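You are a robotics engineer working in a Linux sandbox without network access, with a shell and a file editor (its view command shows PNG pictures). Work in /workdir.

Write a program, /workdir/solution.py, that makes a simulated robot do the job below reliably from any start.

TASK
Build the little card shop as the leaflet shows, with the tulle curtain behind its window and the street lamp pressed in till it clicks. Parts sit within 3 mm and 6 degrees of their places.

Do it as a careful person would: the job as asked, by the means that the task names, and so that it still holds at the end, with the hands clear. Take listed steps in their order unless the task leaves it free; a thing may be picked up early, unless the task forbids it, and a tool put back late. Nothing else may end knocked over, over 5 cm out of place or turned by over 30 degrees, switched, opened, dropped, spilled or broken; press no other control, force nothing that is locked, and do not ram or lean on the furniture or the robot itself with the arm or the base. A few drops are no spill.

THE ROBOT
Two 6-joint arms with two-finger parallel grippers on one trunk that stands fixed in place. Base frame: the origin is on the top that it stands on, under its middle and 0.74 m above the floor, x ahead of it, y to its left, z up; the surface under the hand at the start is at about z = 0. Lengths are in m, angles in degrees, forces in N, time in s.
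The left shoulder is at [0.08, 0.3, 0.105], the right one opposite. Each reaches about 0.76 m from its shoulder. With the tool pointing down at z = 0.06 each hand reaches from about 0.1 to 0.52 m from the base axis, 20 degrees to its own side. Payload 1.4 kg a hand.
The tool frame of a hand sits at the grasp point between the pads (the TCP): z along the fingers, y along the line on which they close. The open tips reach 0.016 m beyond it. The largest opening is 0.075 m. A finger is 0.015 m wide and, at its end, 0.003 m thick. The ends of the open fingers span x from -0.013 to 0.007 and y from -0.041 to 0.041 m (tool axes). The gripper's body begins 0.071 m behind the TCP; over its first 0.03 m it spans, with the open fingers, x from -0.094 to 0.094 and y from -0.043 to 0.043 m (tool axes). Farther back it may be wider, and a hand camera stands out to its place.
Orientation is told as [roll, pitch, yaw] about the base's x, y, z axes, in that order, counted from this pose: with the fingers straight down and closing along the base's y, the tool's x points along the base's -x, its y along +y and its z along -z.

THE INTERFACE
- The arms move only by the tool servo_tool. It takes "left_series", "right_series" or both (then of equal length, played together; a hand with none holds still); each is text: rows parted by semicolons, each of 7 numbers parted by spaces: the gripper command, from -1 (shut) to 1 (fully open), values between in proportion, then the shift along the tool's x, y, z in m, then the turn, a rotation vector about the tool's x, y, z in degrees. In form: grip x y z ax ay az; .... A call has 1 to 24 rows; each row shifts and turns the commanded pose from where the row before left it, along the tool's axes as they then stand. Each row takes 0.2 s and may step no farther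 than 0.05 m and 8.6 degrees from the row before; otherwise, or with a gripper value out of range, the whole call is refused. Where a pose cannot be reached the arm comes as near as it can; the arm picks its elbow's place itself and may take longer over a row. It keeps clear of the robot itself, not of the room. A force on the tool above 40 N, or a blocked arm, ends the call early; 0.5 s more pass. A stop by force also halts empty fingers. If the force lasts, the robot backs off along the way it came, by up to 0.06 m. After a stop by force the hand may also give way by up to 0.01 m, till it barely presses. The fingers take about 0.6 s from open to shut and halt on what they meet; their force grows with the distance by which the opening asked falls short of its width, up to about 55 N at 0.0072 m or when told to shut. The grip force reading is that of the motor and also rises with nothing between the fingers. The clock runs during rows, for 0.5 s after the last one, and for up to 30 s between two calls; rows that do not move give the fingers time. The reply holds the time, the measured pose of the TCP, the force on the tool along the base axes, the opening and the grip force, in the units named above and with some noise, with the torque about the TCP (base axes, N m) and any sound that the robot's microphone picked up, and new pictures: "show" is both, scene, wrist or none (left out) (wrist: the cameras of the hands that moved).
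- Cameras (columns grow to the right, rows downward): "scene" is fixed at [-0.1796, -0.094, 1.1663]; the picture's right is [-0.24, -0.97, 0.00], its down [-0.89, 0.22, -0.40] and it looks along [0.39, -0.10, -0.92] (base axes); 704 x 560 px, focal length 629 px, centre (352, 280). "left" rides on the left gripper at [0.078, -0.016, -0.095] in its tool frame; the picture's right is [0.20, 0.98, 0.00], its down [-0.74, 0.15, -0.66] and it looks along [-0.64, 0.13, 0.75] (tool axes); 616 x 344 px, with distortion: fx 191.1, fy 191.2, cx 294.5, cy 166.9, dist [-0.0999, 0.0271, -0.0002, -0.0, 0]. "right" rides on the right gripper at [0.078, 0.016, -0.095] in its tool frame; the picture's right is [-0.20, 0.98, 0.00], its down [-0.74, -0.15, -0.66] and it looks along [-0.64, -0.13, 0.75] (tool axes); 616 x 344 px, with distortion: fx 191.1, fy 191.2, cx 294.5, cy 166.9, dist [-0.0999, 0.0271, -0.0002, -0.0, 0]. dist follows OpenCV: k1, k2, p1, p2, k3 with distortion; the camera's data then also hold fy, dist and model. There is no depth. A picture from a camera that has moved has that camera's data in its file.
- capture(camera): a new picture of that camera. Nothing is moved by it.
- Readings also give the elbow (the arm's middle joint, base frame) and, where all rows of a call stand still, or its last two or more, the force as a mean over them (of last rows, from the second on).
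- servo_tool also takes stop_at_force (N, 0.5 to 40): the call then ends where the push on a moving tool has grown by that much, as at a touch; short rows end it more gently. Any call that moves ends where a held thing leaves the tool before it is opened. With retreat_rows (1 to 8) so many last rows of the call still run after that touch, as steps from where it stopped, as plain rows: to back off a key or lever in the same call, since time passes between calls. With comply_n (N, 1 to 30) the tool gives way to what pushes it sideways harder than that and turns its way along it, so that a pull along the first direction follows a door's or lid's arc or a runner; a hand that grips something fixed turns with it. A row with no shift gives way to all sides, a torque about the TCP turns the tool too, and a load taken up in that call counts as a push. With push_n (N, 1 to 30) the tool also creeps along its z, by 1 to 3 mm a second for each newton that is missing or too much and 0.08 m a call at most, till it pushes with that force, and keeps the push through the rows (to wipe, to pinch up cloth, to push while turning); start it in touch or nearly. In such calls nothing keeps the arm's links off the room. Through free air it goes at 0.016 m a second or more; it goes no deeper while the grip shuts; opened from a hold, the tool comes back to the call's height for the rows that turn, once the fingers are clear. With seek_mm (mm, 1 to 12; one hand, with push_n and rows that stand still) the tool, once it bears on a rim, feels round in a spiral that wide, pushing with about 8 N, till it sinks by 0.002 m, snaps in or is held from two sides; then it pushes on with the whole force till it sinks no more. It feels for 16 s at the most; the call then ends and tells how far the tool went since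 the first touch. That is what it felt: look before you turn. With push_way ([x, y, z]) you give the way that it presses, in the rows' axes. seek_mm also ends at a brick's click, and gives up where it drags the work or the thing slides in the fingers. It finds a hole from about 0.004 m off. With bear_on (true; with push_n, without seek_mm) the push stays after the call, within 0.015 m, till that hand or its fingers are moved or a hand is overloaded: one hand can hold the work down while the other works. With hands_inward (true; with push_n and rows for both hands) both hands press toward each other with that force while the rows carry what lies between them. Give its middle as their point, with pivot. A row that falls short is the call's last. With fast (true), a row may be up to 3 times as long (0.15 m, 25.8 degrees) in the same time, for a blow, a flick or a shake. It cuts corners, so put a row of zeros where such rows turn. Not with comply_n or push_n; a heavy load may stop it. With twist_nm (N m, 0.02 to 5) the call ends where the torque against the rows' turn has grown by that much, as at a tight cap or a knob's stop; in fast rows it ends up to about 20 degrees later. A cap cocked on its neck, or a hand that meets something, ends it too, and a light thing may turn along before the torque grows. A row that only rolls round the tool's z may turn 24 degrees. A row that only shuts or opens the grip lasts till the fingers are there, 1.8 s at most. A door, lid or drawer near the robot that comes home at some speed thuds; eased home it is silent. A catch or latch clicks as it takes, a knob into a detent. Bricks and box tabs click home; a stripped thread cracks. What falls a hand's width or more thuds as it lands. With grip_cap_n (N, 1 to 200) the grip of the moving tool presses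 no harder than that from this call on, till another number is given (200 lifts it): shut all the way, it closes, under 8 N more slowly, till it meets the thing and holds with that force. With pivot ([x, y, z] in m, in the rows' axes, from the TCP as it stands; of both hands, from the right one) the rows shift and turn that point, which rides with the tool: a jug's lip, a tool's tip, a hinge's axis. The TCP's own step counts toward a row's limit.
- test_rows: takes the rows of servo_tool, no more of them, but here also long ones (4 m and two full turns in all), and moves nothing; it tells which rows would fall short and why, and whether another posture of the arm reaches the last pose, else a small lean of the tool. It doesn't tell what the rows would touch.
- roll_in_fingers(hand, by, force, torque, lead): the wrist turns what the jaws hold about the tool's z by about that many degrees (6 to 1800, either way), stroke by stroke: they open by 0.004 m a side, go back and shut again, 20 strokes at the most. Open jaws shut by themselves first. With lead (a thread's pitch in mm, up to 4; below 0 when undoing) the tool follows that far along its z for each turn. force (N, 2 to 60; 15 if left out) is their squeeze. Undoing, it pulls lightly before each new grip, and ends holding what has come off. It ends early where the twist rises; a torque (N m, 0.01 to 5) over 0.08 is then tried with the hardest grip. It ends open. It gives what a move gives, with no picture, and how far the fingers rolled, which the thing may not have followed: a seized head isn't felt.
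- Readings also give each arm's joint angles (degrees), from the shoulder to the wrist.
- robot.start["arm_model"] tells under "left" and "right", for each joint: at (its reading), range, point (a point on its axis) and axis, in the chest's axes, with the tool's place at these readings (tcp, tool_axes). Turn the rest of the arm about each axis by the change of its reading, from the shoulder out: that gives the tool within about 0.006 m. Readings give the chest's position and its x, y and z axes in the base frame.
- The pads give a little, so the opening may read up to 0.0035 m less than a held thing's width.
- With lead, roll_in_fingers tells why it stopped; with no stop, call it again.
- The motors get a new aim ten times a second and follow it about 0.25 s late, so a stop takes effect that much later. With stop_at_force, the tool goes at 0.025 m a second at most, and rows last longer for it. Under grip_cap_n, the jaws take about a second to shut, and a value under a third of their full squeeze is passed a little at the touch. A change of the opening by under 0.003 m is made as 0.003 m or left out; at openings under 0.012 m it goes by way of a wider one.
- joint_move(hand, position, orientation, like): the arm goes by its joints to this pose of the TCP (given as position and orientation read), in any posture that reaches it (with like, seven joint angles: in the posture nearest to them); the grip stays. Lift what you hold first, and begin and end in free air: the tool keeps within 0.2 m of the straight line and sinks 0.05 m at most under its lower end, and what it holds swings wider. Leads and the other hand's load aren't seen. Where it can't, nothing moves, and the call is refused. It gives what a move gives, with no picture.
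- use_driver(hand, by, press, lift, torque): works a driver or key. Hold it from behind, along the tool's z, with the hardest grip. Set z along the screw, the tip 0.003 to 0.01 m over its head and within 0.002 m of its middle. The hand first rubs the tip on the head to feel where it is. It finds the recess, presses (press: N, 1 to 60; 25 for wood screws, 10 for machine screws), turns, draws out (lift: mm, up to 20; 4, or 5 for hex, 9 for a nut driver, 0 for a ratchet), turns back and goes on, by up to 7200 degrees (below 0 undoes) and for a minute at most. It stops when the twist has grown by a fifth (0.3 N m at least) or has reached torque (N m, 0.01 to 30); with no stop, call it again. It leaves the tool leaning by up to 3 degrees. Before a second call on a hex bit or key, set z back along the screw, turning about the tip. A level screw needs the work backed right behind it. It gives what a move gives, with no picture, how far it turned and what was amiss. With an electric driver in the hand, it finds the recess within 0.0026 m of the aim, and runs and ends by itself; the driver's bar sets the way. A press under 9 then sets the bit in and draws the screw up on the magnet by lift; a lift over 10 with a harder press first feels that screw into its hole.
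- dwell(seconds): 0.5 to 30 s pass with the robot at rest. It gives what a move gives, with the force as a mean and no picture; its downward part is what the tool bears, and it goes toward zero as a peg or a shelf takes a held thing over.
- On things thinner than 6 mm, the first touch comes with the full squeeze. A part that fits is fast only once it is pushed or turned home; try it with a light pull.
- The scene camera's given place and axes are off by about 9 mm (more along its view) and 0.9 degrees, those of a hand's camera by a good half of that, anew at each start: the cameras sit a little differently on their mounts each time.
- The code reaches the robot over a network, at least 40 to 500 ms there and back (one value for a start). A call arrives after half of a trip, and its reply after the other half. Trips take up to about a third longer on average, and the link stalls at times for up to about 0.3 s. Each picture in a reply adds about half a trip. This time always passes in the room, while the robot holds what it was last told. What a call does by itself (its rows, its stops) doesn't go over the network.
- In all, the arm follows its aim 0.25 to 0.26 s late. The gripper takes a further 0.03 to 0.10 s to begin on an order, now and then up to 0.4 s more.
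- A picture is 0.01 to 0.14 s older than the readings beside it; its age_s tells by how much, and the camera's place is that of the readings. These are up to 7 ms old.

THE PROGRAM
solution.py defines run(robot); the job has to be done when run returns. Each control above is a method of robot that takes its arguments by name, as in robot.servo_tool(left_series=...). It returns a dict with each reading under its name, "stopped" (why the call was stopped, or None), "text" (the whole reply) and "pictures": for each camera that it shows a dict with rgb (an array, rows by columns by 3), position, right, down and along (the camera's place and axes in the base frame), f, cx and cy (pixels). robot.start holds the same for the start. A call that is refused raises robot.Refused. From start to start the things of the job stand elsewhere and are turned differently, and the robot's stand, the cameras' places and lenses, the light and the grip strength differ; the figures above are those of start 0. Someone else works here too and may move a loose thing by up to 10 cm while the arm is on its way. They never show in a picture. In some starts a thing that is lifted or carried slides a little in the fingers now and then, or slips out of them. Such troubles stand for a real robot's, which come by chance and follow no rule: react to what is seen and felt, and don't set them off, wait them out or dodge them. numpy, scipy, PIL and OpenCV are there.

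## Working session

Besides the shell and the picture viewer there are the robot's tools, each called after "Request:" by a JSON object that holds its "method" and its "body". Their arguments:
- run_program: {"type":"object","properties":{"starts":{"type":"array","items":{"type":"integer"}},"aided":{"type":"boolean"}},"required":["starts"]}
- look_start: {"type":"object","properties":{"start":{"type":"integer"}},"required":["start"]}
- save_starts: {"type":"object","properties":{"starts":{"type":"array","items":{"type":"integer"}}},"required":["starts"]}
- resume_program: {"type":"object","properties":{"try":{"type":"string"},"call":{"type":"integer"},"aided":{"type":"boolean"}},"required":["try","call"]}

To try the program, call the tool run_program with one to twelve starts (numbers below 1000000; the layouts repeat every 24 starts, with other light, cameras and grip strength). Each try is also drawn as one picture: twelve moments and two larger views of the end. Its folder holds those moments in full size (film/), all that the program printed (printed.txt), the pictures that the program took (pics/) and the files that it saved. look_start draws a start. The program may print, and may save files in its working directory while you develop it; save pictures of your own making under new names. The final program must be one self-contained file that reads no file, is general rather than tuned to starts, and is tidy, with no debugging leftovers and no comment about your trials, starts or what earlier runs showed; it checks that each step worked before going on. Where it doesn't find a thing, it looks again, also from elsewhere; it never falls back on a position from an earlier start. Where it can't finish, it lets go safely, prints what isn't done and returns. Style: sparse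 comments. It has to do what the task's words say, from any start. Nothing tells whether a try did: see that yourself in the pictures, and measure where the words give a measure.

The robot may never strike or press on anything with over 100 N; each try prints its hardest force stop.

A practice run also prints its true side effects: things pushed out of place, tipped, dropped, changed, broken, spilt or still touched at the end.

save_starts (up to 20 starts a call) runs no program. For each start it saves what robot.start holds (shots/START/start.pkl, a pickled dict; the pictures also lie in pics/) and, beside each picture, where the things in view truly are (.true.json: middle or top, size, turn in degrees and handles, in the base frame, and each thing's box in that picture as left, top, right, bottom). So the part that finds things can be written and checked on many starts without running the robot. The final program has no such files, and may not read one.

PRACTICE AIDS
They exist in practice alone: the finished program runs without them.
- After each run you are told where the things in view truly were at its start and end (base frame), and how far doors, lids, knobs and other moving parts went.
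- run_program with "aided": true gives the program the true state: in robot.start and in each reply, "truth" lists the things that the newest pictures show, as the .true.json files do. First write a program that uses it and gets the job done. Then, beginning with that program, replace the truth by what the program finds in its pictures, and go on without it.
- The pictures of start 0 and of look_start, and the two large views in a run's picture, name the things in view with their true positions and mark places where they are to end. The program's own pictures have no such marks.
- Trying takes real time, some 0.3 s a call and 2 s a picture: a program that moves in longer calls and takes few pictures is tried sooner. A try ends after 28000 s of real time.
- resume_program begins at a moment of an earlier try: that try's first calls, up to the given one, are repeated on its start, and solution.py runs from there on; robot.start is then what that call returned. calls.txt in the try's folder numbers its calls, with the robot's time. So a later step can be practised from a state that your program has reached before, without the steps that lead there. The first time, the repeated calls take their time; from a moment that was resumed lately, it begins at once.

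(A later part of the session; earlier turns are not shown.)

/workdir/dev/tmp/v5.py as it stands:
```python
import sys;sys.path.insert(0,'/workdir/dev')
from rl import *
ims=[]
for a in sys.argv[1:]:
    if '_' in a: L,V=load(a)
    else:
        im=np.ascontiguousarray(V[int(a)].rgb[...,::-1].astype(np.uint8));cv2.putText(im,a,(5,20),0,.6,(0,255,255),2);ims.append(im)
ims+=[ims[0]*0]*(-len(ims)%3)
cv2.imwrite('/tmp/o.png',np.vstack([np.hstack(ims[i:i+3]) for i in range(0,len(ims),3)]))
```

Request:
{"method": "run_program", "body": {"starts": [139,135,138,143,144,145,146,147], "aided": true}}

```text
start 139: the program ran to its end; ended at 1082 s after 741 calls; force stops 0; side effects: none; picture: runs/072_start139/film.png
truly, at the start (base frame, m): shop plinth middle [0.258, -0.393, 0.051], turned -95.0 degrees; striped rear wall middle [0.437, -0.178, 0.048], turned -90.0 degrees; short side wall middle [0.269, -0.219, 0.048], turned -90.0 degrees; short side wall middle [0.324, -0.139, 0.048], turned -90.0 degrees; shop front wall middle [0.381, -0.179, 0.048], turned -90.0 degrees; tulle curtain middle [0.213, -0.22, 0.045], turned -90.0 degrees; arched gate middle [0.211, -0.13, 0.04], turned -90.0 degrees; little dress form middle [0.351, -0.535, 0.035], turned -87.0 degrees; little shop counter middle [0.08, -0.637, 0.017], turned 1.0 degrees; little rose pot middle [0.075, -0.446, 0.016], turned 72.0 degrees; little rose pot middle [0.22, -0.594, 0.016], turned 44.0 degrees; lattice roof middle [0.378, -0.708, 0.023], turned -112.0 degrees; roof sign middle [0.267, -0.134, 0.024], turned -90.0 degrees; brick chimney middle [0.398, -0.527, 0.017], turned -108.0 degrees; little street lamp middle [0.248, -0.757, 0.038], turned 56.0 degrees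; blue house page middle [0.37, 0.245, 0.005], turned -92.0 degrees
truly, at the end (base frame, m): shop plinth middle [0.258, -0.393, 0.051], turned -95.0 degrees; shop front wall middle [0.236, -0.392, 0.058], turned -95.0 degrees; arched gate middle [0.222, -0.353, 0.042], turned 86.0 degrees; little rose pot middle [0.196, -0.434, 0.024], turned 8.0 degrees; little rose pot middle [0.199, -0.394, 0.024], turned -141.0 degrees; lattice roof middle [0.278, -0.396, 0.118], turned -96.0 degrees; roof sign middle [0.279, -0.38, 0.149], turned 83.0 degrees; brick chimney middle [0.274, -0.431, 0.148], turned -6.0 degrees; little street lamp middle [0.205, -0.309, 0.046], turned 126.0 degrees; blue house page middle [0.37, 0.245, 0.005], turned -92.0 degrees; scrapbook leaflet middle [0.579, 0.38, 0.133], turned -90.0 degrees; back cover middle [0.23, 0.38, 0.035], turned -90.0 degrees; shop-front cover middle [0.218, 0.2, 0.006], turned -88.0 degrees; pink house page middle [0.37, 0.515, 0.005], turned -88.0 degrees; brass thumb nut middle [0.27, 0.08, 0.006], turned 90.0 degrees; wooden spacer bead middle [0.218, 0.09, 0.005], turned 90.0 degrees

start 135: the program ran to its end; ended at 1129 s after 725 calls; force stops 0; side effects: none; picture: runs/072_start135/film.png
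truly, at the start (base frame, m): shop plinth middle [0.282, -0.385, 0.051], turned 8.0 degrees; striped rear wall middle [0.407, -0.185, 0.048], turned -89.0 degrees; short side wall middle [0.24, -0.226, 0.048], turned -89.0 degrees; short side wall middle [0.295, -0.146, 0.048], turned -89.0 degrees; shop front wall middle [0.351, -0.185, 0.048], turned -89.0 degrees; tulle curtain middle [0.184, -0.227, 0.045], turned -89.0 degrees; little dress form middle [0.043, -0.624, 0.035], turned 74.0 degrees; little shop counter middle [0.377, -0.722, 0.017], turned 162.0 degrees; little rose pot middle [0.07, -0.48, 0.016], turned -83.0 degrees; little rose pot middle [0.303, -0.56, 0.016], turned -71.0 degrees; lattice roof middle [0.405, -0.597, 0.023], turned -83.0 degrees; roof sign middle [0.238, -0.141, 0.024], turned -89.0 degrees; brick chimney middle [0.005, -0.734, 0.017], turned -146.0 degrees; little street lamp middle [0.27, -0.686, 0.038], turned 112.0 degrees; blue house page middle [0.37, 0.245, 0.005], turned -92.0 degrees; slotted panel stand middle [0.294, -0.186, 0.009], turned -89.0 degrees
truly, at the end (base frame, m): shop plinth middle [0.282, -0.385, 0.051], turned 8.0 degrees; short side wall middle [0.208, -0.376, 0.058], turned 99.0 degrees; shop front wall middle [0.285, -0.407, 0.058], turned 8.0 degrees; tulle curtain middle [0.309, -0.39, 0.047], turned -173.0 degrees; arched gate middle [0.251, -0.429, 0.042], turned -171.0 degrees; little dress form middle [0.306, -0.367, 0.043], turned 67.0 degrees; little rose pot middle [0.297, -0.441, 0.024], turned -106.0 degrees; little rose pot middle [0.336, -0.437, 0.024], turned 175.0 degrees; lattice roof middle [0.28, -0.365, 0.118], turned 7.0 degrees; roof sign middle [0.264, -0.368, 0.149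], turned -174.0 degrees; brick chimney middle [0.315, -0.361, 0.148], turned -82.0 degrees; little street lamp middle [0.212, -0.456, 0.046], turned -2.0 degrees; blue house page middle [0.37, 0.245, 0.005], turned -92.0 degrees; scrapbook leaflet middle [0.579, 0.38, 0.133], turned -90.0 degrees; back cover middle [0.23, 0.38, 0.035], turned -90.0 degrees; shop-front cover middle [0.218, 0.2, 0.006], turned -88.0 degrees

start 138: the program ran to its end; ended at 1635 s after 1027 calls; force stops 0; side effects: none; picture: runs/072_start138/film.png
truly, at the start (base frame, m): shop plinth middle [0.285, -0.32, 0.051], turned -90.0 degrees; striped rear wall middle [0.407, -0.09, 0.048], turned -90.0 degrees; short side wall middle [0.239, -0.129, 0.048], turned -90.0 degrees; short side wall middle [0.296, -0.049, 0.048], turned -90.0 degrees; shop front wall middle [0.351, -0.089, 0.048], turned -90.0 degrees; tulle curtain middle [0.183, -0.129, 0.045], turned -90.0 degrees; arched gate middle [0.182, -0.039, 0.04], turned -90.0 degrees; little dress form middle [0.415, -0.226, 0.035], turned -60.0 degrees; little shop counter middle [0.134, -0.439, 0.017], turned 119.0 degrees; little rose pot middle [0.102, -0.519, 0.016], turned 14.0 degrees; little rose pot middle [0.394, -0.332, 0.016], turned 5.0 degrees; lattice roof middle [0.371, -0.538, 0.023], turned -103.0 degrees; roof sign middle [0.238, -0.044, 0.024], turned -90.0 degrees; brick chimney middle [0.2, -0.638, 0.017], turned -88.0 degrees; little street lamp middle [0.204, -0.559, 0.038], turned 82.0 degrees; blue house page middle [0.37, 0.345, 0.005], turned -92.0 degrees
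truly, at the end (base frame, m): shop plinth middle [0.285, -0.32, 0.051], turned -93.0 degrees; striped rear wall middle [0.347, -0.323, 0.058], turned -93.0 degrees; lattice roof middle [0.305, -0.321, 0.118], turned -93.0 degrees; roof sign middle [0.255, 0.004, 0.013], turned -98.0 degrees; brick chimney middle [0.303, -0.355, 0.148], turned -4.0 degrees; little street lamp middle [0.229, -0.237, 0.046], turned -9.0 degrees; blue house page middle [0.37, 0.345, 0.005], turned -92.0 degrees; slotted panel stand middle [0.292, -0.089, 0.009], turned -91.0 degrees; brass thumb nut middle [0.27, 0.18, 0.006], turned 90.0 degrees; shop-front cover middle [0.218, 0.3, 0.006], turned -88.0 degrees; wooden spacer bead middle [0.218, 0.19, 0.005], turned 90.0 degrees; wooden spacer bead middle [0.218, 0.046, 0.005], turned 90.0 degrees; brass thumb nut middle [0.27, 0.124, 0.006], turned 90.0 degrees; wooden spacer bead middle [0.168, 0.046, 0.005], turned 90.0 degrees; scrapbook leaflet middle [0.579, 0.48, 0.133], turned -90.0 degrees; wooden spacer bead middle [0.218, 0.142, 0.005], turned 90.0 degrees

start 143: the program ran to its end; ended at 1204 s after 835 calls; force stops 0; side effects: none; picture: runs/072_start143/film.png
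truly, at the start (base frame, m): shop plinth middle [0.155, -0.528, 0.051], turned -172.0 degrees; striped rear wall middle [0.388, -0.267, 0.048], turned -87.0 degrees; short side wall middle [0.222, -0.314, 0.048], turned -87.0 degrees; short side wall middle [0.274, -0.232, 0.048], turned -87.0 degrees; shop front wall middle [0.332, -0.269, 0.048], turned -87.0 degrees; tulle curtain middle [0.166, -0.317, 0.045], turned -87.0 degrees; arched gate middle [0.16, -0.227, 0.04], turned -87.0 degrees; little dress form middle [0.053, -0.827, 0.035], turned 86.0 degrees; little shop counter middle [0.199, -0.827, 0.017], turned 60.0 degrees; little rose pot middle [0.363, -0.438, 0.016], turned 54.0 degrees; little rose pot middle [0.087, -0.754, 0.016], turned -105.0 degrees; lattice roof middle [0.38, -0.658, 0.023], turned -65.0 degrees; roof sign middle [0.216, -0.23, 0.024], turned -87.0 degrees; brick chimney middle [0.213, -0.75, 0.017], turned -115.0 degrees; little street lamp middle [0.26, -0.851, 0.038], turned 119.0 degrees; pink house page middle [0.37, 0.415, 0.005], turned -88.0 degrees
truly, at the end (base frame, m): shop plinth middle [0.155, -0.528, 0.051], turned -173.0 degrees; striped rear wall middle [0.163, -0.589, 0.058], turned -173.0 degrees; short side wall middle [0.086, -0.556, 0.058], turned -83.0 degrees; short side wall middle [0.229, -0.539, 0.058], turned 97.0 degrees; shop front wall middle [0.152, -0.506, 0.058], turned -173.0 degrees; tulle curtain middle [0.129, -0.523, 0.047], turned 6.0 degrees; arched gate middle [0.188, -0.484, 0.042], turned 8.0 degrees; little rose pot middle [0.142, -0.471, 0.024], turned -119.0 degrees; little rose pot middle [0.103, -0.476, 0.024], turned 22.0 degrees; lattice roof middle [0.158, -0.547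, 0.118], turned -174.0 degrees; roof sign middle [0.174, -0.546, 0.149], turned -175.0 degrees; brick chimney middle [0.124, -0.551, 0.148], turned -85.0 degrees; little street lamp middle [0.227, -0.458, 0.046], turned -85.0 degrees; pink house page middle [0.37, 0.415, 0.005], turned -88.0 degrees; scrapbook leaflet middle [0.579, 0.28, 0.133], turned -90.0 degrees; blue house page middle [0.37, 0.145, 0.005], turned -92.0 degrees

start 144: the program ran to its end; ended at 1251 s after 846 calls; force stops 0; side effects: none; picture: runs/072_start144/film.png
truly, at the start (base frame, m): shop plinth middle [0.283, -0.46, 0.051], turned 77.0 degrees; striped rear wall middle [0.426, -0.176, 0.048], turned -84.0 degrees; short side wall middle [0.263, -0.232, 0.048], turned -84.0 degrees; short side wall middle [0.31, -0.147, 0.048], turned -84.0 degrees; shop front wall middle [0.37, -0.181, 0.048], turned -84.0 degrees; tulle curtain middle [0.207, -0.238, 0.045], turned -84.0 degrees; arched gate middle [0.197, -0.149, 0.04], turned -84.0 degrees; little dress form middle [0.214, -0.752, 0.035], turned -139.0 degrees; little shop counter middle [0.105, -0.516, 0.017], turned 70.0 degrees; little rose pot middle [0.427, -0.527, 0.016], turned -77.0 degrees; little rose pot middle [0.248, -0.633, 0.016], turned -7.0 degrees; lattice roof middle [0.383, -0.73, 0.023], turned 74.0 degrees; roof sign middle [0.253, -0.148, 0.024], turned -84.0 degrees; brick chimney middle [0.087, -0.613, 0.017], turned 20.0 degrees; little street lamp middle [0.149, -0.628, 0.038], turned 76.0 degrees; blue house page middle [0.37, 0.245, 0.005], turned -92.0 degrees
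truly, at the end (base frame, m): shop plinth middle [0.335, -0.428, 0.051], turned 76.0 degrees; striped rear wall middle [0.275, -0.413, 0.058], turned 76.0 degrees; shop front wall middle [0.357, -0.433, 0.058], turned 76.0 degrees; tulle curtain middle [0.349, -0.405, 0.047], turned -104.0 degrees; arched gate middle [0.363, -0.475, 0.042], turned -105.0 degrees; little rose pot middle [0.393, -0.437, 0.024], turned -46.0 degrees; little rose pot middle [0.402, -0.398, 0.024], turned -50.0 degrees; lattice roof middle [0.315, -0.423, 0.118], turned 77.0 degrees; roof sign middle [0.312, -0.438, 0.149], turned -103.0 degrees; brick chimney middle [0.323, -0.389, 0.148], turned 77.0 degrees; little street lamp middle [0.373, -0.521, 0.046], turned -63.0 degrees; blue house page middle [0.37, 0.245, 0.005], turned -92.0 degrees; scrapbook leaflet middle [0.579, 0.38, 0.133], turned -90.0 degrees; back cover middle [0.23, 0.38, 0.035], turned -90.0 degrees; shop-front cover middle [0.218, 0.2, 0.006], turned -88.0 degrees; pink house page middle [0.37, 0.515, 0.005], turned -88.0 degrees

start 145: the program ran to its end; ended at 1726 s after 937 calls; force stops 0; side effects: none; picture: runs/072_start145/film.png
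truly, at the start (base frame, m): shop plinth middle [0.328, -0.378, 0.051], turned -7.0 degrees; striped rear wall middle [0.435, -0.175, 0.048], turned -90.0 degrees; short side wall middle [0.267, -0.215, 0.048], turned -90.0 degrees; short side wall middle [0.323, -0.135, 0.048], turned -90.0 degrees; shop front wall middle [0.379, -0.175, 0.048], turned -90.0 degrees; tulle curtain middle [0.211, -0.215, 0.045], turned -90.0 degrees; arched gate middle [0.21, -0.125, 0.04], turned -90.0 degrees; little dress form middle [0.085, -0.629, 0.035], turned -158.0 degrees; little shop counter middle [0.104, -0.511, 0.017], turned 31.0 degrees; little rose pot middle [0.164, -0.466, 0.016], turned -161.0 degrees; little rose pot middle [0.152, -0.688, 0.016], turned 151.0 degrees; lattice roof middle [0.307, -0.584, 0.023], turned -94.0 degrees; roof sign middle [0.266, -0.13, 0.024], turned -90.0 degrees; brick chimney middle [0.372, -0.759, 0.017], turned -132.0 degrees; little street lamp middle [0.235, -0.758, 0.038], turned 58.0 degrees; blue house page middle [0.37, 0.245, 0.005], turned -92.0 degrees
truly, at the end (base frame, m): shop plinth middle [0.329, -0.379, 0.051], turned -7.0 degrees; short side wall middle [0.26, -0.35, 0.058], turned 83.0 degrees; shop front wall middle [0.326, -0.401, 0.058], turned -7.0 degrees; tulle curtain middle [0.353, -0.39, 0.047], turned 174.0 degrees; arched gate middle [0.286, -0.413, 0.042], turned 172.0 degrees; little rose pot middle [0.328, -0.437, 0.024], turned -167.0 degrees; little rose pot middle [0.367, -0.442, 0.024], turned 55.0 degrees; lattice roof middle [0.331, -0.359, 0.118], turned -6.0 degrees; roof sign middle [0.315, -0.357, 0.149], turned 175.0 degrees; brick chimney middle [0.365, -0.362, 0.148], turned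 -96.0 degrees; little street lamp middle [0.242, -0.429, 0.046], turned -64.0 degrees; blue house page middle [0.37, 0.245, 0.005], turned -92.0 degrees; scrapbook leaflet middle [0.579, 0.38, 0.133], turned -90.0 degrees; back cover middle [0.23, 0.38, 0.035], turned -90.0 degrees; shop-front cover middle [0.218, 0.2, 0.006], turned -88.0 degrees; card shop leaflet middle [0.588, -0.329, 0.133], turned -89.0 degrees

start 146: the program ran to its end; ended at 1438 s after 950 calls; force stops 0; side effects: none; picture: runs/072_start146/film.png
truly, at the start (base frame, m): shop plinth middle [0.256, -0.348, 0.051], turned -97.0 degrees; striped rear wall middle [0.438, -0.128, 0.048], turned -90.0 degrees; short side wall middle [0.27, -0.168, 0.048], turned -90.0 degrees; short side wall middle [0.326, -0.088, 0.048], turned -90.0 degrees; shop front wall middle [0.382, -0.128, 0.048], turned -90.0 degrees; arched gate middle [0.212, -0.078, 0.04], turned -90.0 degrees; little shop counter middle [0.402, -0.458, 0.017], turned 118.0 degrees; little rose pot middle [0.44, -0.37, 0.016], turned 174.0 degrees; little rose pot middle [0.073, -0.577, 0.016], turned 152.0 degrees; lattice roof middle [0.381, -0.652, 0.023], turned -106.0 degrees; roof sign middle [0.268, -0.083, 0.024], turned -90.0 degrees; brick chimney middle [0.233, -0.552, 0.017], turned 106.0 degrees; little street lamp middle [0.277, -0.646, 0.038], turned 87.0 degrees; blue house page middle [0.37, 0.295, 0.005], turned -92.0 degrees; card shop leaflet middle [0.581, -0.356, 0.133], turned -87.0 degrees; shop-front cover middle [0.218, 0.25, 0.006], turned -88.0 degrees
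truly, at the end (base frame, m): shop plinth middle [0.264, -0.423, 0.051], turned -98.0 degrees; short side wall middle [0.274, -0.497, 0.058], turned 173.0 degrees; short side wall middle [0.293, -0.354, 0.058], turned 172.0 degrees; shop front wall middle [0.242, -0.42, 0.058], turned -98.0 degrees; tulle curtain middle [0.247, -0.447, 0.047], turned 82.0 degrees; arched gate middle [0.23, -0.379, 0.042], turned 83.0 degrees; little dress form middle [0.274, -0.45, 0.043], turned 38.0 degrees; little shop counter middle [0.302, -0.393, 0.025], turned 82.0 degrees; little rose pot middle [0.2, -0.46, 0.024], turned 107.0 degrees; little rose pot middle [0.205, -0.421, 0.024], turned 159.0 degrees; lattice roof middle [0.283, -0.426, 0.118], turned -99.0 degrees; roof sign middle [0.286, -0.411, 0.149], turned 80.0 degrees; brick chimney middle [0.278, -0.46, 0.148], turned -99.0 degrees; little street lamp middle [0.215, -0.335, 0.046], turned -121.0 degrees; blue house page middle [0.37, 0.295, 0.005], turned -92.0 degrees; shop-front cover middle [0.218, 0.25, 0.006], turned -88.0 degrees

start 147: the program ran to its end; ended at 1241 s after 765 calls; force stops 0; side effects: none; picture: runs/072_start147/film.png
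truly, at the start (base frame, m): shop plinth middle [0.2, -0.493, 0.051], turned 176.0 degrees; striped rear wall middle [0.435, -0.275, 0.048], turned -90.0 degrees; short side wall middle [0.267, -0.315, 0.048], turned -90.0 degrees; short side wall middle [0.323, -0.235, 0.048], turned -90.0 degrees; shop front wall middle [0.379, -0.275, 0.048], turned -90.0 degrees; tulle curtain middle [0.211, -0.315, 0.045], turned -90.0 degrees; arched gate middle [0.21, -0.225, 0.04], turned -90.0 degrees; little dress form middle [0.224, -0.716, 0.035], turned 14.0 degrees; little shop counter middle [0.321, -0.671, 0.017], turned -24.0 degrees; little rose pot middle [0.424, -0.438, 0.016], turned -68.0 degrees; little rose pot middle [0.432, -0.492, 0.016], turned -14.0 degrees; lattice roof middle [0.401, -0.835, 0.023], turned 90.0 degrees; roof sign middle [0.266, -0.23, 0.024], turned -90.0 degrees; brick chimney middle [0.096, -0.761, 0.017], turned 21.0 degrees; little street lamp middle [0.302, -0.727, 0.038], turned 119.0 degrees; slotted panel stand middle [0.322, -0.275, 0.009], turned -90.0 degrees
truly, at the end (base frame, m): shop plinth middle [0.2, -0.493, 0.051], turned 175.0 degrees; short side wall middle [0.126, -0.507, 0.058], turned -94.0 degrees; short side wall middle [0.269, -0.518, 0.058], turned 85.0 degrees; shop front wall middle [0.202, -0.471, 0.058], turned 175.0 degrees; tulle curtain middle [0.175, -0.483, 0.047], turned -4.0 degrees; arched gate middle [0.241, -0.456, 0.042], turned 175.0 degrees; little rose pot middle [0.198, -0.435, 0.024], turned -74.0 degrees; little rose pot middle [0.158, -0.432, 0.024], turned 176.0 degrees; lattice roof middle [0.198, -0.513, 0.118], turned 177.0 degrees; roof sign middle [0.214, -0.514, 0.149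], turned -3.0 degrees; brick chimney middle [0.163, -0.511, 0.148], turned -3.0 degrees; little street lamp middle [0.284, -0.439, 0.046], turned 101.0 degrees; pink house page middle [0.37, 0.415, 0.005], turned -88.0 degrees; scrapbook leaflet middle [0.579, 0.28, 0.133], turned -90.0 degrees; blue house page middle [0.37, 0.145, 0.005], turned -92.0 degrees; back cover middle [0.23, 0.28, 0.035], turned -90.0 degrees
```

```bash
cd /workdir && python dev/sum.py 072
```

```text
start135 The shop is built. | t 1128.4 MB 379 cpu 42
start138 curtain x12 | BAD curtain [-1, -7, 0] t11 | The curtain redo | T:sign: stopped in row 13 (right hand): the held thing left the tool; the commanded pose i | T:sign: the fingers did not close on it. | Stopping: the sign could not be set in. | Not done: sign. | t 1634.9 MB 391 cpu 69
start139 slid left wall[ 0. 4.75 -1. ] | front wall x6 | The shop is built. | t 1082.1 MB 389 cpu 45
start143 slid front wall[-0.5 0.5 -1.75] | !the arm would meet the | slid lamp[0. 0.75 3. ] | sign x5 | The shop is built. | t 1203.5 MB 382 cpu 48
start144 BAD curtain [0, -7, 0] t11 | The curtain redo | left pot x5 | T:lamp: it did not click. | The shop is built. | t 1250.2 MB 413 cpu 50
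start145 BAD curtain [0, 2, 0] t4 | The curtain redo | front wall x19 | sign x4 | The shop is built. | t 1723.9 MB 375 cpu 47
start146 T:dress form: the dress form is not where it was. | T:dress form: no way up for the hand. | !the arm would meet the | T:lamp: it did not click. | !the arm would meet the | T:lamp: the hand did not get where it was sent. | BAD curtain [0, -5, 0] t9 | The shop is built. | t 1436.8 MB 413 cpu 80
start147 BAD curtain [0, 6, 0] t11 | The curtain redo | rear wall x5 | right pot x4 | The shop is built. | t 1240.1 MB 377 cpu 44
```

```bash
cd /workdir && grep -v -E "^   (lower|plinth|press|take|gap)" runs/072_start146/dev.txt | cut -c1-200 | sed -n '1,200p'
```

```text
   search rack 0.48 0.50 tilt 0
   search roof 0.78 0.67 tilt 0
   search counter 0.52 0.76 tilt 0
   search dress form 0.70 0.58 tilt 0
   search left pot 0.81 0.67 tilt 0
   search right pot 0.76 0.52 tilt 0
   search lamp 0.56 0.66 tilt 0
   search chimney 0.60 0.68 tilt 0
   locate rack 22 0.57 [ 313.37 -132.41   -0.09  -90.41]
   locate counter 24 0.93 [ 388.36 -463.55    0.18  118.23]
   locate dress form 26 0.68 [ 119.04 -273.75    0.1    -0.  ]
   locate left pot 28 0.70 [  59.62 -579.59    0.17    0.  ]
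   locate right pot 30 0.68 [ 427.45 -373.75    0.27   -0.  ]
   locate lamp 32 0.74 [ 262.98 -649.84    0.5     0.  ]
   locate roof 34 0.70 [ 368.11 -655.41   -0.68 -105.61]
   locate chimney 36 0.69 [ 219.16 -555.73   -0.03   14.95]
   locate plinth 38 0.75 [ 251.03 -425.94    0.41  -97.4 ]
== counter cost 0.4 tilt -0 [ 0.  0. 31.] to [-34.  34.  16.] pic 39 call 99
   locate counter 39 0.82 [ 389.07 -464.35    0.18  117.65]
   locate counter 40 0.72 [ 389.1  -463.8     0.04  117.5 ]
 examine counter 0.67 [-0.   0.3  0.  -0.1  0.2 -0.1] TRUE [ -0.41   0.06  -0.   180.  ] tilt 0 pic 47 1
== dress form cost 6.5 tilt 25 [ 4.65  0.   65.97] to [ 138. -684.    0.] pic 47 call 145
   locate dress form 47 0.62 [ 117.17 -273.76    0.14   -0.  ]
Trouble with the dress form: the dress form is not where it was.
 recover 150 49
   search dress form 0.76 0.59 tilt 0
   locate dress form 54 0.60 [ 118.1  -273.44    0.27   -0.  ]
== dress form cost 7.5 tilt 40 [ 7.07  0.   64.43] to [ 138. -684.    0.] pic 55 call 185
   locate dress form 55 0.60 [ 117.52 -274.39    0.29   -0.  ]
   locate dress form 56 0.57 [ 117.89 -274.42    0.22   -0.  ]
Trouble with the dress form: no way up for the hand.
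 recover 189 57
== dress form cost 8.5 tilt 55 [ 9.01  0.   62.31] to [ 138. -684.    0.] pic 57 call 234
   locate dress form 57 0.62 [ 117.78 -274.5     0.25   -0.  ]
   locate dress form 58 0.59 [ 117.93 -274.09    0.21   -0.  ]
== dress form cost 0.0 tilt -0 [ 0.  0. 54.] to [26. 14. 16.] pic 63 call 258
   locate dress form 63 0.72 [ 138.06 -680.06    0.04  176.48]
   locate dress form 64 0.70 [ 138.1  -680.61    0.07  176.48]
 examine dress form 0.63 [-0.1  0.8  0.   0.  -0.   0. ] TRUE [ -0.54   0.21  -0.   135.  ] tilt 0 pic 71 1
== curtain cost 0.8 tilt -5 [18.  0. 77.] to [26. -8. 16.] pic 71 call 295
   locate rack 71 0.56 [ 313.38 -133.49    0.55  -90.36]
   locate rack 72 0.55 [ 313.56 -133.69    0.99  -90.46]
   wedge [ 0.81  0.32  1.49 -0.06 -0.07 -2.67] F [-0.2, -1.4, -0.2]
   locate plinth 80 0.70 [ 251.13 -426.61    0.21  -98.08]
 examine curtain 0.72 [ 0.  -0.3  0.6 -0.2  0.  -0.8] TRUE [  0.43  -0.4    0.   179.  ] tilt 0 pic 81 3
== rear wall cost 0.5 tilt -10 [ 0.  0. 66.] to [  0.  62. 101.] pic 81 call 336
   locate rack 81 0.51 [ 313.16 -131.6    -0.11  -90.38]
   locate rack 82 0.50 [ 313.18 -131.05   -0.12  -90.2 ]
 examine rear wall 0.73 [ 0.  -0.3  0.   0.2 -0.1  0.4] TRUE [ -0.57  -0.48  -0.   180.  ] tilt 0 pic 89 1
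== left wall cost 0.4 tilt -10 [ 0.  0. 70.] to [-72.  20. 101.] pic 89 call 382
   locate rack 89 0.62 [ 313.58 -131.63   -0.37  -90.38]
   locate rack 90 0.49 [ 314.01 -131.96   -0.38  -90.39]
 examine left wall 0.66 [ 0.  -0.4 -0.   0.3 -0.   0.1] TRUE [  -1.35   -1.02   -0.   -180.  ] tilt 0 pic 97 1
== right wall cost 0.4 tilt -10 [ 0.  0. 70.] to [ 72.  20. 101.] pic 97 call 419
   locate rack 97 0.61 [ 313.12 -132.95   -0.16  -90.36]
   locate rack 98 0.66 [ 313.49 -131.5    -0.12  -90.36]
 examine right wall 0.75 [ 0.  -0.  -0.   0.  -0.   0.4] TRUE [  -0.11    0.2    -0.   -179.  ] tilt 0 pic 105 1
== gate cost 0.1 tilt -0 [ 0.  0. 60.] to [-38. -39.  16.] pic 105 call 464
   locate rack 105 0.70 [ 314.11 -131.99   -0.39  -90.41]
   locate rack 106 0.69 [ 314.04 -131.78   -0.62  -90.45]
   wedge [-0.19 -0.09 -0.61  0.57 -0.06  2.35] F [-1.9, 0.5, 0.2]
   locate plinth 114 0.65 [ 251.37 -426.33   -0.06  -98.02]
 examine gate 0.54 [-0.1  0.8 -0.   0.5  0.2  0.5] TRUE [  -0.84   -0.79    0.   -179.  ] tilt 0 pic 115 3
   locate plinth 116 0.57 [ 250.64 -425.87    0.76  -97.91]
   locate plinth 120 0.60 [ 250.68 -426.61    0.26  -98.03]
 examine curtain 0.62 [-0.4 -1.9  0.3 -3.  -0.1 -0.8] TRUE [ -0.42  -1.53  -0.   180.  ] tilt 2 pic 121 6
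   locate plinth 122 0.59 [ 251.24 -425.97    0.16  -97.95]
 examine gate 0.71 [ 0.3 -0.4 -0.4 -0.6 -0.1  0.7] TRUE [  -0.84   -0.79    0.   -179.  ] tilt 0 pic 123 2
== front wall cost 4.3 tilt 5 [-17.   0.  67.] to [  0. -22. 101.] pic 123 call 536
   locate rack 123 0.73 [ 312.84 -134.09   -0.08  -90.42]
   locate rack 124 0.70 [ 313.   -134.1     0.24  -90.33]
 examine front wall 0.65 [ 0.7  0.4 -0.   0.3  0.4  0.3] TRUE [-0.9  -0.34 -0.    0.  ] tilt 0 pic 131 1
== left pot cost 1.3 tilt -0 [ 0.  0. 27.] to [  6. -58.  16.] pic 131 call 580
   locate left pot 131 0.61 [  58.75 -579.25    0.17    0.  ]
   locate left pot 132 0.67 [  58.42 -579.62    0.18    0.  ]
 examine left pot 0.64 [-0.8  0.3  0.1 -0.  -0.2  0. ] TRUE [  -0.76   -0.84   -0.   -103.  ] tilt 0 pic 139 1
== right pot cost 1.5 tilt -0 [ 0.  0. 27.] to [ 46. -58.  16.] pic 139 call 616
   locate right pot 139 0.62 [ 427.05 -374.28    0.29   -0.  ]
   locate right pot 140 0.58 [ 426.62 -376.52    0.31   -0.  ]
 examine right pot 0.64 [-0.5 -0.7  0.1  0.1 -0.1  0. ] TRUE [  -0.45   -0.23   -0.   -155.  ] tilt 0 pic 147 1
== lamp cost 0.9 tilt -0 [ 0.  0. 23.] to [-80. -60.  16.] pic 147 call 652
   locate lamp 147 0.80 [ 262.17 -650.33    0.47   -0.  ]
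   locate lamp 148 0.81 [ 262.12 -650.58    0.44   -0.  ]
   !! call 698 None ["right hand out of reach, approached as far as the arm can: row 2 (row 2: the arm would meet the robot's body; short by 0.003 m and 1.0 degrees)"]
   !! call 699 None ["right hand out of reach, approached as far as the arm can: row 1 (row 1: the arm would meet the robot's body; short by 0.014 m and 3.0 degrees)"]
   !! call 700 None ["right hand out of reach, approached as far as the arm can: row 1 (row 1: the arm would meet the robot's body; short by 0.018 m and 4.0 degrees)"]
   !! call 701 None ["right hand out of reach, approached as far as the arm can: row 1 (row 1: the arm would meet the robot's body; short by 0.023 m and 4.0 degrees)"]
   !! call 702 None ["right hand out of reach, approached as far as the arm can: row 1 (row 1: the arm would meet the robot's body; short by 0.024 m and 5.0 degrees)"]
Trouble with the lamp: it did not click.
 recover 705 154
   !! call 706 None ["right hand out of reach, approached as far as the arm can: row 1 (row 1: the arm would meet the robot's body; short by 0.009 m and 2.0 degrees)"]
Trouble with the lamp: the hand did not get where it was sent.
 recover 707 154
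== lamp cost 9.3 tilt 5 [ 0.  0. 63.] to [  96. -618.    0.] pic 154 call 714
== lamp cost 1.0 tilt -0 [ 0.  0. 23.] to [-80. -60.  16.] pic 160 call 741
   locate lamp 160 0.76 [  98.83 -616.87   -0.03  -23.54]
   locate lamp 161 0.79 [  98.95 -616.98   -0.1   -23.54]
   !! call 804 None ['heard: snap']
 clicked TRUE [ -0.32  -0.77   0.   -23.  ] tilt 0
   locate plinth 170 0.56 [ 251.14 -427.35    0.56  -98.13]
   locate plinth 174 0.55 [ 251.42 -426.19    0.36  -98.  ]
 examine curtain 0.46 [ 0.3  2.6 -0.2 -4.3  0.7  0.1] TRUE [  0.13  -5.49   0.   180.  ] tilt 9 pic 175 6
   locate plinth 176 0.66 [ 250.56 -426.62    0.55  -98.09]
 examine gate 0.72 [ 0.1  0.2 -0.1  0.2  0.2  1.2] TRUE [  -0.84   -0.79   -0.   -179.  ] tilt 0 pic 177 2
== roof cost 0.2 tilt -10 [ 0.  0. 47.] to [  0.  20. 101.] pic 178 call 833
   locate roof 178 0.62 [ 366.06 -657.5    -0.14 -105.88]
   locate roof 179 0.62 [ 366.38 -658.18    0.72 -105.88]
 examine roof 0.81 [ 0.  -0.7  0.3  0.1  0.  -0.1] TRUE [-0.66 -0.91 -0.    0.  ] tilt 0 pic 186 1
== chimney cost 1.6 tilt 15 [ 0.  0. 33.] to [35.  0. 46.] pic 186 call 866
   locate chimney 186 0.91 [ 219.   -556.     -0.02   14.85]
   locate chimney 187 0.83 [ 218.78 -555.68    0.01   15.66]
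   locate roof 190 0.74 [ 270.8  -428.73   95.63  -97.76]
   locate roof 191 0.70 [ 270.6  -429.21   96.    -97.85]
   locate roof 192 0.72 [ 270.14 -429.41   95.54  -98.04]
 examine chimney 0.68 [-1.   0.6 -0.  -0.1 -0.2 -0. ] TRUE [-0.19 -0.03 -0.03  1.11] tilt 0 pic 194 1
== sign cost 1.8 tilt -5 [ 0.  0. 34.] to [-16.   0.  46.] pic 194 call 902
   locate rack 194 0.72 [ 313.03 -131.79    0.04  -90.36]
   locate rack 195 0.69 [ 313.92 -133.16   -0.54  -90.48]
   locate roof 198 0.66 [ 270.12 -429.94   95.6   -97.91]
   locate roof 199 0.68 [ 270.56 -429.89   95.43  -97.83]
   locate roof 200 0.72 [ 270.04 -430.22   95.66  -97.94]
   wedge [-1.1  -0.89 -2.63  0.28 -0.18 -3.22] F [0.3, -1.7, 1.7]
   locate roof 203 0.64 [ 270.75 -429.99   95.29  -99.17]
 examine sign 0.83 [ 0.2 -0.  -0.8  0.5  0.1 -1.1] TRUE [  0.53  -0.11   0.14 179.24] tilt 0 pic 204 3
   locate plinth 205 0.63 [ 250.49 -426.89    0.7   -98.17]
The shop is built.
t 1436.8 MB 413 cpu 80
```

```bash
cd /workdir && grep -n "== sign" runs/072_start138/dev.txt; sed -n '/== sign/,$p' runs/072_start138/dev.txt | cut -c1-200 | head -40
```

```text
224:== sign cost 3.2 tilt -0 [ 0.  0. 31.] to [-16.   0.  46.] pic 179 call 788
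233:== sign cost 3.7 tilt 10 [10.  0. 34.] to [-16.   0.  46.] pic 189 call 816
240:== sign cost 4.0 tilt -10 [-10.   0.  34.] to [-16.   0.  46.] pic 198 call 840
247:== sign cost 4.8 tilt -10 [10.  0. 34.] to [-16.   0.  46.] pic 207 call 865
254:== sign cost 4.9 tilt 10 [-10.   0.  34.] to [-16.   0.  46.] pic 216 call 890
261:== sign cost 6.2 tilt 20 [ 0.  0. 34.] to [-16.   0.  46.] pic 225 call 916
268:== sign cost 6.1 tilt -20 [ 0.  0. 31.] to [-16.   0.  46.] pic 234 call 940
275:== sign cost 7.3 tilt -0 [ 0.  0. 31.] to [-16.   0.  46.] pic 243 call 965
282:== sign cost 7.6 tilt 10 [10.  0. 34.] to [-16.   0.  46.] pic 252 call 991
289:== sign cost 7.9 tilt -10 [-10.   0.  34.] to [-16.   0.  46.] pic 261 call 1017
== sign cost 3.2 tilt -0 [ 0.  0. 31.] to [-16.   0.  46.] pic 179 call 788
   locate rack 179 0.75 [290.44 -89.33   0.03 -91.03]
   locate rack 180 0.77 [290.83 -89.6   -0.14 -91.08]
   take [-0.45  0.72  1.11  0.03  0.03  0.05] [-0.71  0.    1.1   0.    0.04  0.  ]
   !! call 798 stopped in row 13 (right hand): the held thing left the tool; the commanded pose is now the measured one ['heard: thud', 'stopped in row 13 (right hand): the held thing left the tool; t
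Trouble with the sign: stopped in row 13 (right hand): the held thing left the tool; the commanded pose is now the measured one.
 recover 798 182
   locate rack 188 0.67 [290.54 -90.69   0.21 -91.19]
 examine sign 0.43 [14.2  1.  -0.   4.4  0.1  0.4]  pic 189 7
== sign cost 3.7 tilt 10 [10.  0. 34.] to [-16.   0.  46.] pic 189 call 816
   locate rack 189 0.75 [290.79 -89.98   0.46 -91.16]
   locate rack 190 0.73 [290.35 -90.9   -0.08 -91.16]
Trouble with the sign: the fingers did not close on it.
 recover 824 191
   locate rack 197 0.68 [290.53 -90.93   0.8  -91.05]
 examine sign 0.37 [12.7 -0.1 -0.1  3.7  0.1 -0.3]  pic 198 7
== sign cost 4.0 tilt -10 [-10.   0.  34.] to [-16.   0.  46.] pic 198 call 840
   locate rack 198 0.72 [290.39 -89.13   0.38 -91.15]
   locate rack 199 0.76 [290.42 -89.72  -0.13 -91.13]
Trouble with the sign: the fingers did not close on it.
 recover 848 200
   locate rack 206 0.63 [290.48 -90.59  -0.47 -91.11]
 examine sign 0.35 [15.6  1.3  0.2  3.9  0.  -0.2]  pic 207 7
== sign cost 4.8 tilt -10 [10.  0. 34.] to [-16.   0.  46.] pic 207 call 865
   locate rack 207 0.71 [290.39 -90.48  -0.04 -91.11]
   locate rack 208 0.76 [290.46 -89.19  -0.13 -91.13]
Trouble with the sign: the fingers did not close on it.
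 recover 873 209
   locate rack 215 0.66 [290.42 -89.81  -0.61 -91.05]
 examine sign 0.47 [-1.9 -0.2 -0.1 -3.4 -0.  -0.3]  pic 216 7
== sign cost 4.9 tilt 10 [-10.   0.  34.] to [-16.   0.  46.] pic 216 call 890
   locate rack 216 0.75 [290.71 -90.06   0.01 -91.12]
   locate rack 217 0.75 [290.29 -90.82   0.02 -91.19]
Trouble with the sign: the fingers did not close on it.
 recover 898 218
   locate rack 224 0.75 [290.88 -90.55  -0.02 -91.2 ]
 examine sign 0.44 [ 7.3  0.  -0.1  3.6  0.   0. ]  pic 225 7
== sign cost 6.2 tilt 20 [ 0.  0. 34.] to [-16.   0.  46.] pic 225 call 916
   locate rack 225 0.76 [290.62 -89.57   0.19 -91.18]
   locate rack 226 0.73 [290.23 -90.33  -0.06 -91.08]
```

```bash
cd /workdir && python dev/tmp/v5.py 72_146 169 170 171 172 173 174 72_138 182 183 185 188 190 191; cat dev/rl.py
```

```text
from lib import *
def rn(run):
    a=run.strip('/').split('_');return glob.glob('/workdir/runs/%03d_*%s'%(int(a[0]),'start'+a[1].replace('start','') if len(a)>1 else ''))[0].split('/')[-1]
def load(run):
    L=[p for f in sorted(glob.glob(f'/workdir/runs/{rn(run)}/log*.pkl')) for p in pickle.load(open(f,'rb'))]
    class Lazy(dict):
        def __missing__(s,i):
            p=L[i];v=View(p,p['gap']*1000,Kinematics(p['model']));v.p=p;s[i]=v;return v
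    return L,Lazy()
def calls(run): return pickle.load(open(f'/workdir/runs/{rn(run)}/calls.pkl','rb'))[0]
_pl=Thing('plinth',PLINTH);KIT={p.name:p for p in kit(_pl,Thing('rack',RACK))};SH={n:p.shape for n,p in KIT.items()};SH.update(plinth=PLINTH,rack=RACK)
def scr(v,*but): return [v.fingers]+[(SH[n],T) for n,(T,_) in v.p['things'].items() if n not in but]
def whole(v,names,S=2.9):
    pts=[]
    for n,col in zip(names,[(0,255,0),(255,0,255),(0,255,255),(255,255,0)]*4):
        T=v.p['things'][n][0];p,_=v.outline(SH[n],T,scr(v,n));pts.append((v.pixel(apply(inv(v.camera)@T,p)),col))
    return zoom(v,np.array([[0,0],[615,343]]),S=S,pad=0,pts=pts)
NAMES = {'counter': 'little shop counter', 'dress form': 'little dress form', 'lamp': 'little street lamp', 'roof': 'lattice roof',
         'chimney': 'brick chimney', 'left pot': 'little rose pot', 'right pot': 'little rose pot', 'curtain': 'tulle curtain',
         'rear wall': 'striped rear wall', 'left wall': 'short side wall', 'right wall': 'short side wall', 'gate': 'arched gate',
         'front wall': 'shop front wall', 'sign': 'roof sign', 'plinth': 'shop plinth'}
def tr(p,name): return [t for t in p['truth'] or [] if t['name']==NAMES[name]]
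def true_centre(p,name):
    """true centre of the held part in my world, by way of the plinth"""
    P=tr(p,'plinth');t=tr(p,name)
    if not P or not t: return None
    t=max(t,key=lambda t:t['centre'][2]);P=P[0];Pt=shift(P['centre'][0]*1000,P['centre'][1]*1000,0)@turn('z',P['yaw'])
    return apply(p['things']['plinth'][0]@inv(Pt),[np.array(t['centre'])*1000])[0]
def episodes(L):
    out={}
    for i,p in enumerate(L):
        if p['tag'] in KIT: out.setdefault(p['tag'],[]).append(i)
    return out
def true_local(L,V,name,idx):
    """true centre in the hand frame"""
    c=[apply(inv(V[i].hand),[true_centre(L[i],name)])[0] for i in idx if L[i]['things'][name][1] is not None and i>=idx[0]+5 and true_centre(L[i],name) is not None]
    return np.mean(c,0) if c else None
SURVEYS=['020_start%d/'%s for s in (1,2,3,4,9,11,14,16,18,21,22,23)]
def survey(run):
    """views re-placed with the calibrated model, and true poses in my world"""
    L=pickle.load(open(glob.glob(f'/workdir/runs/{run}log.pkl')[0],'rb'));m=Kinematics(L[19]['model'])
    V=[View(p,p['gap']*1000,m) for p in L[:19]];T={}
    for p in L[:20]:
        for t in p['truth'] or []:
            U=shift(t['centre'][0]*1000,t['centre'][1]*1000,t['foot_top_z'][0]*1000)@turn('z',t['yaw'])
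            l=T.setdefault(t['name'],[]);k=[i for i,W in enumerate(l) if np.linalg.norm(W-U)<3]
            if not k: l.append(U)
    P=L[19]['things']['plinth'][0];Q=T['shop plinth'][-1]
    a=np.angle(complex(*(P[:2,3]-BASE[:2]))/complex(*(Q[:2,3]-BASE[:2])),deg=True);A=shift(*BASE)@turn('z',a)@shift(*-BASE);A=P@inv(Q)
    out={n:[A@U for U in T.get(NAMES[n],[])] for n in NAMES}
    out['rack']=[A@level(T['shop front wall'][0],0)@shift(0,-56)];out['plinth']=[P]
    return V,out,m
```

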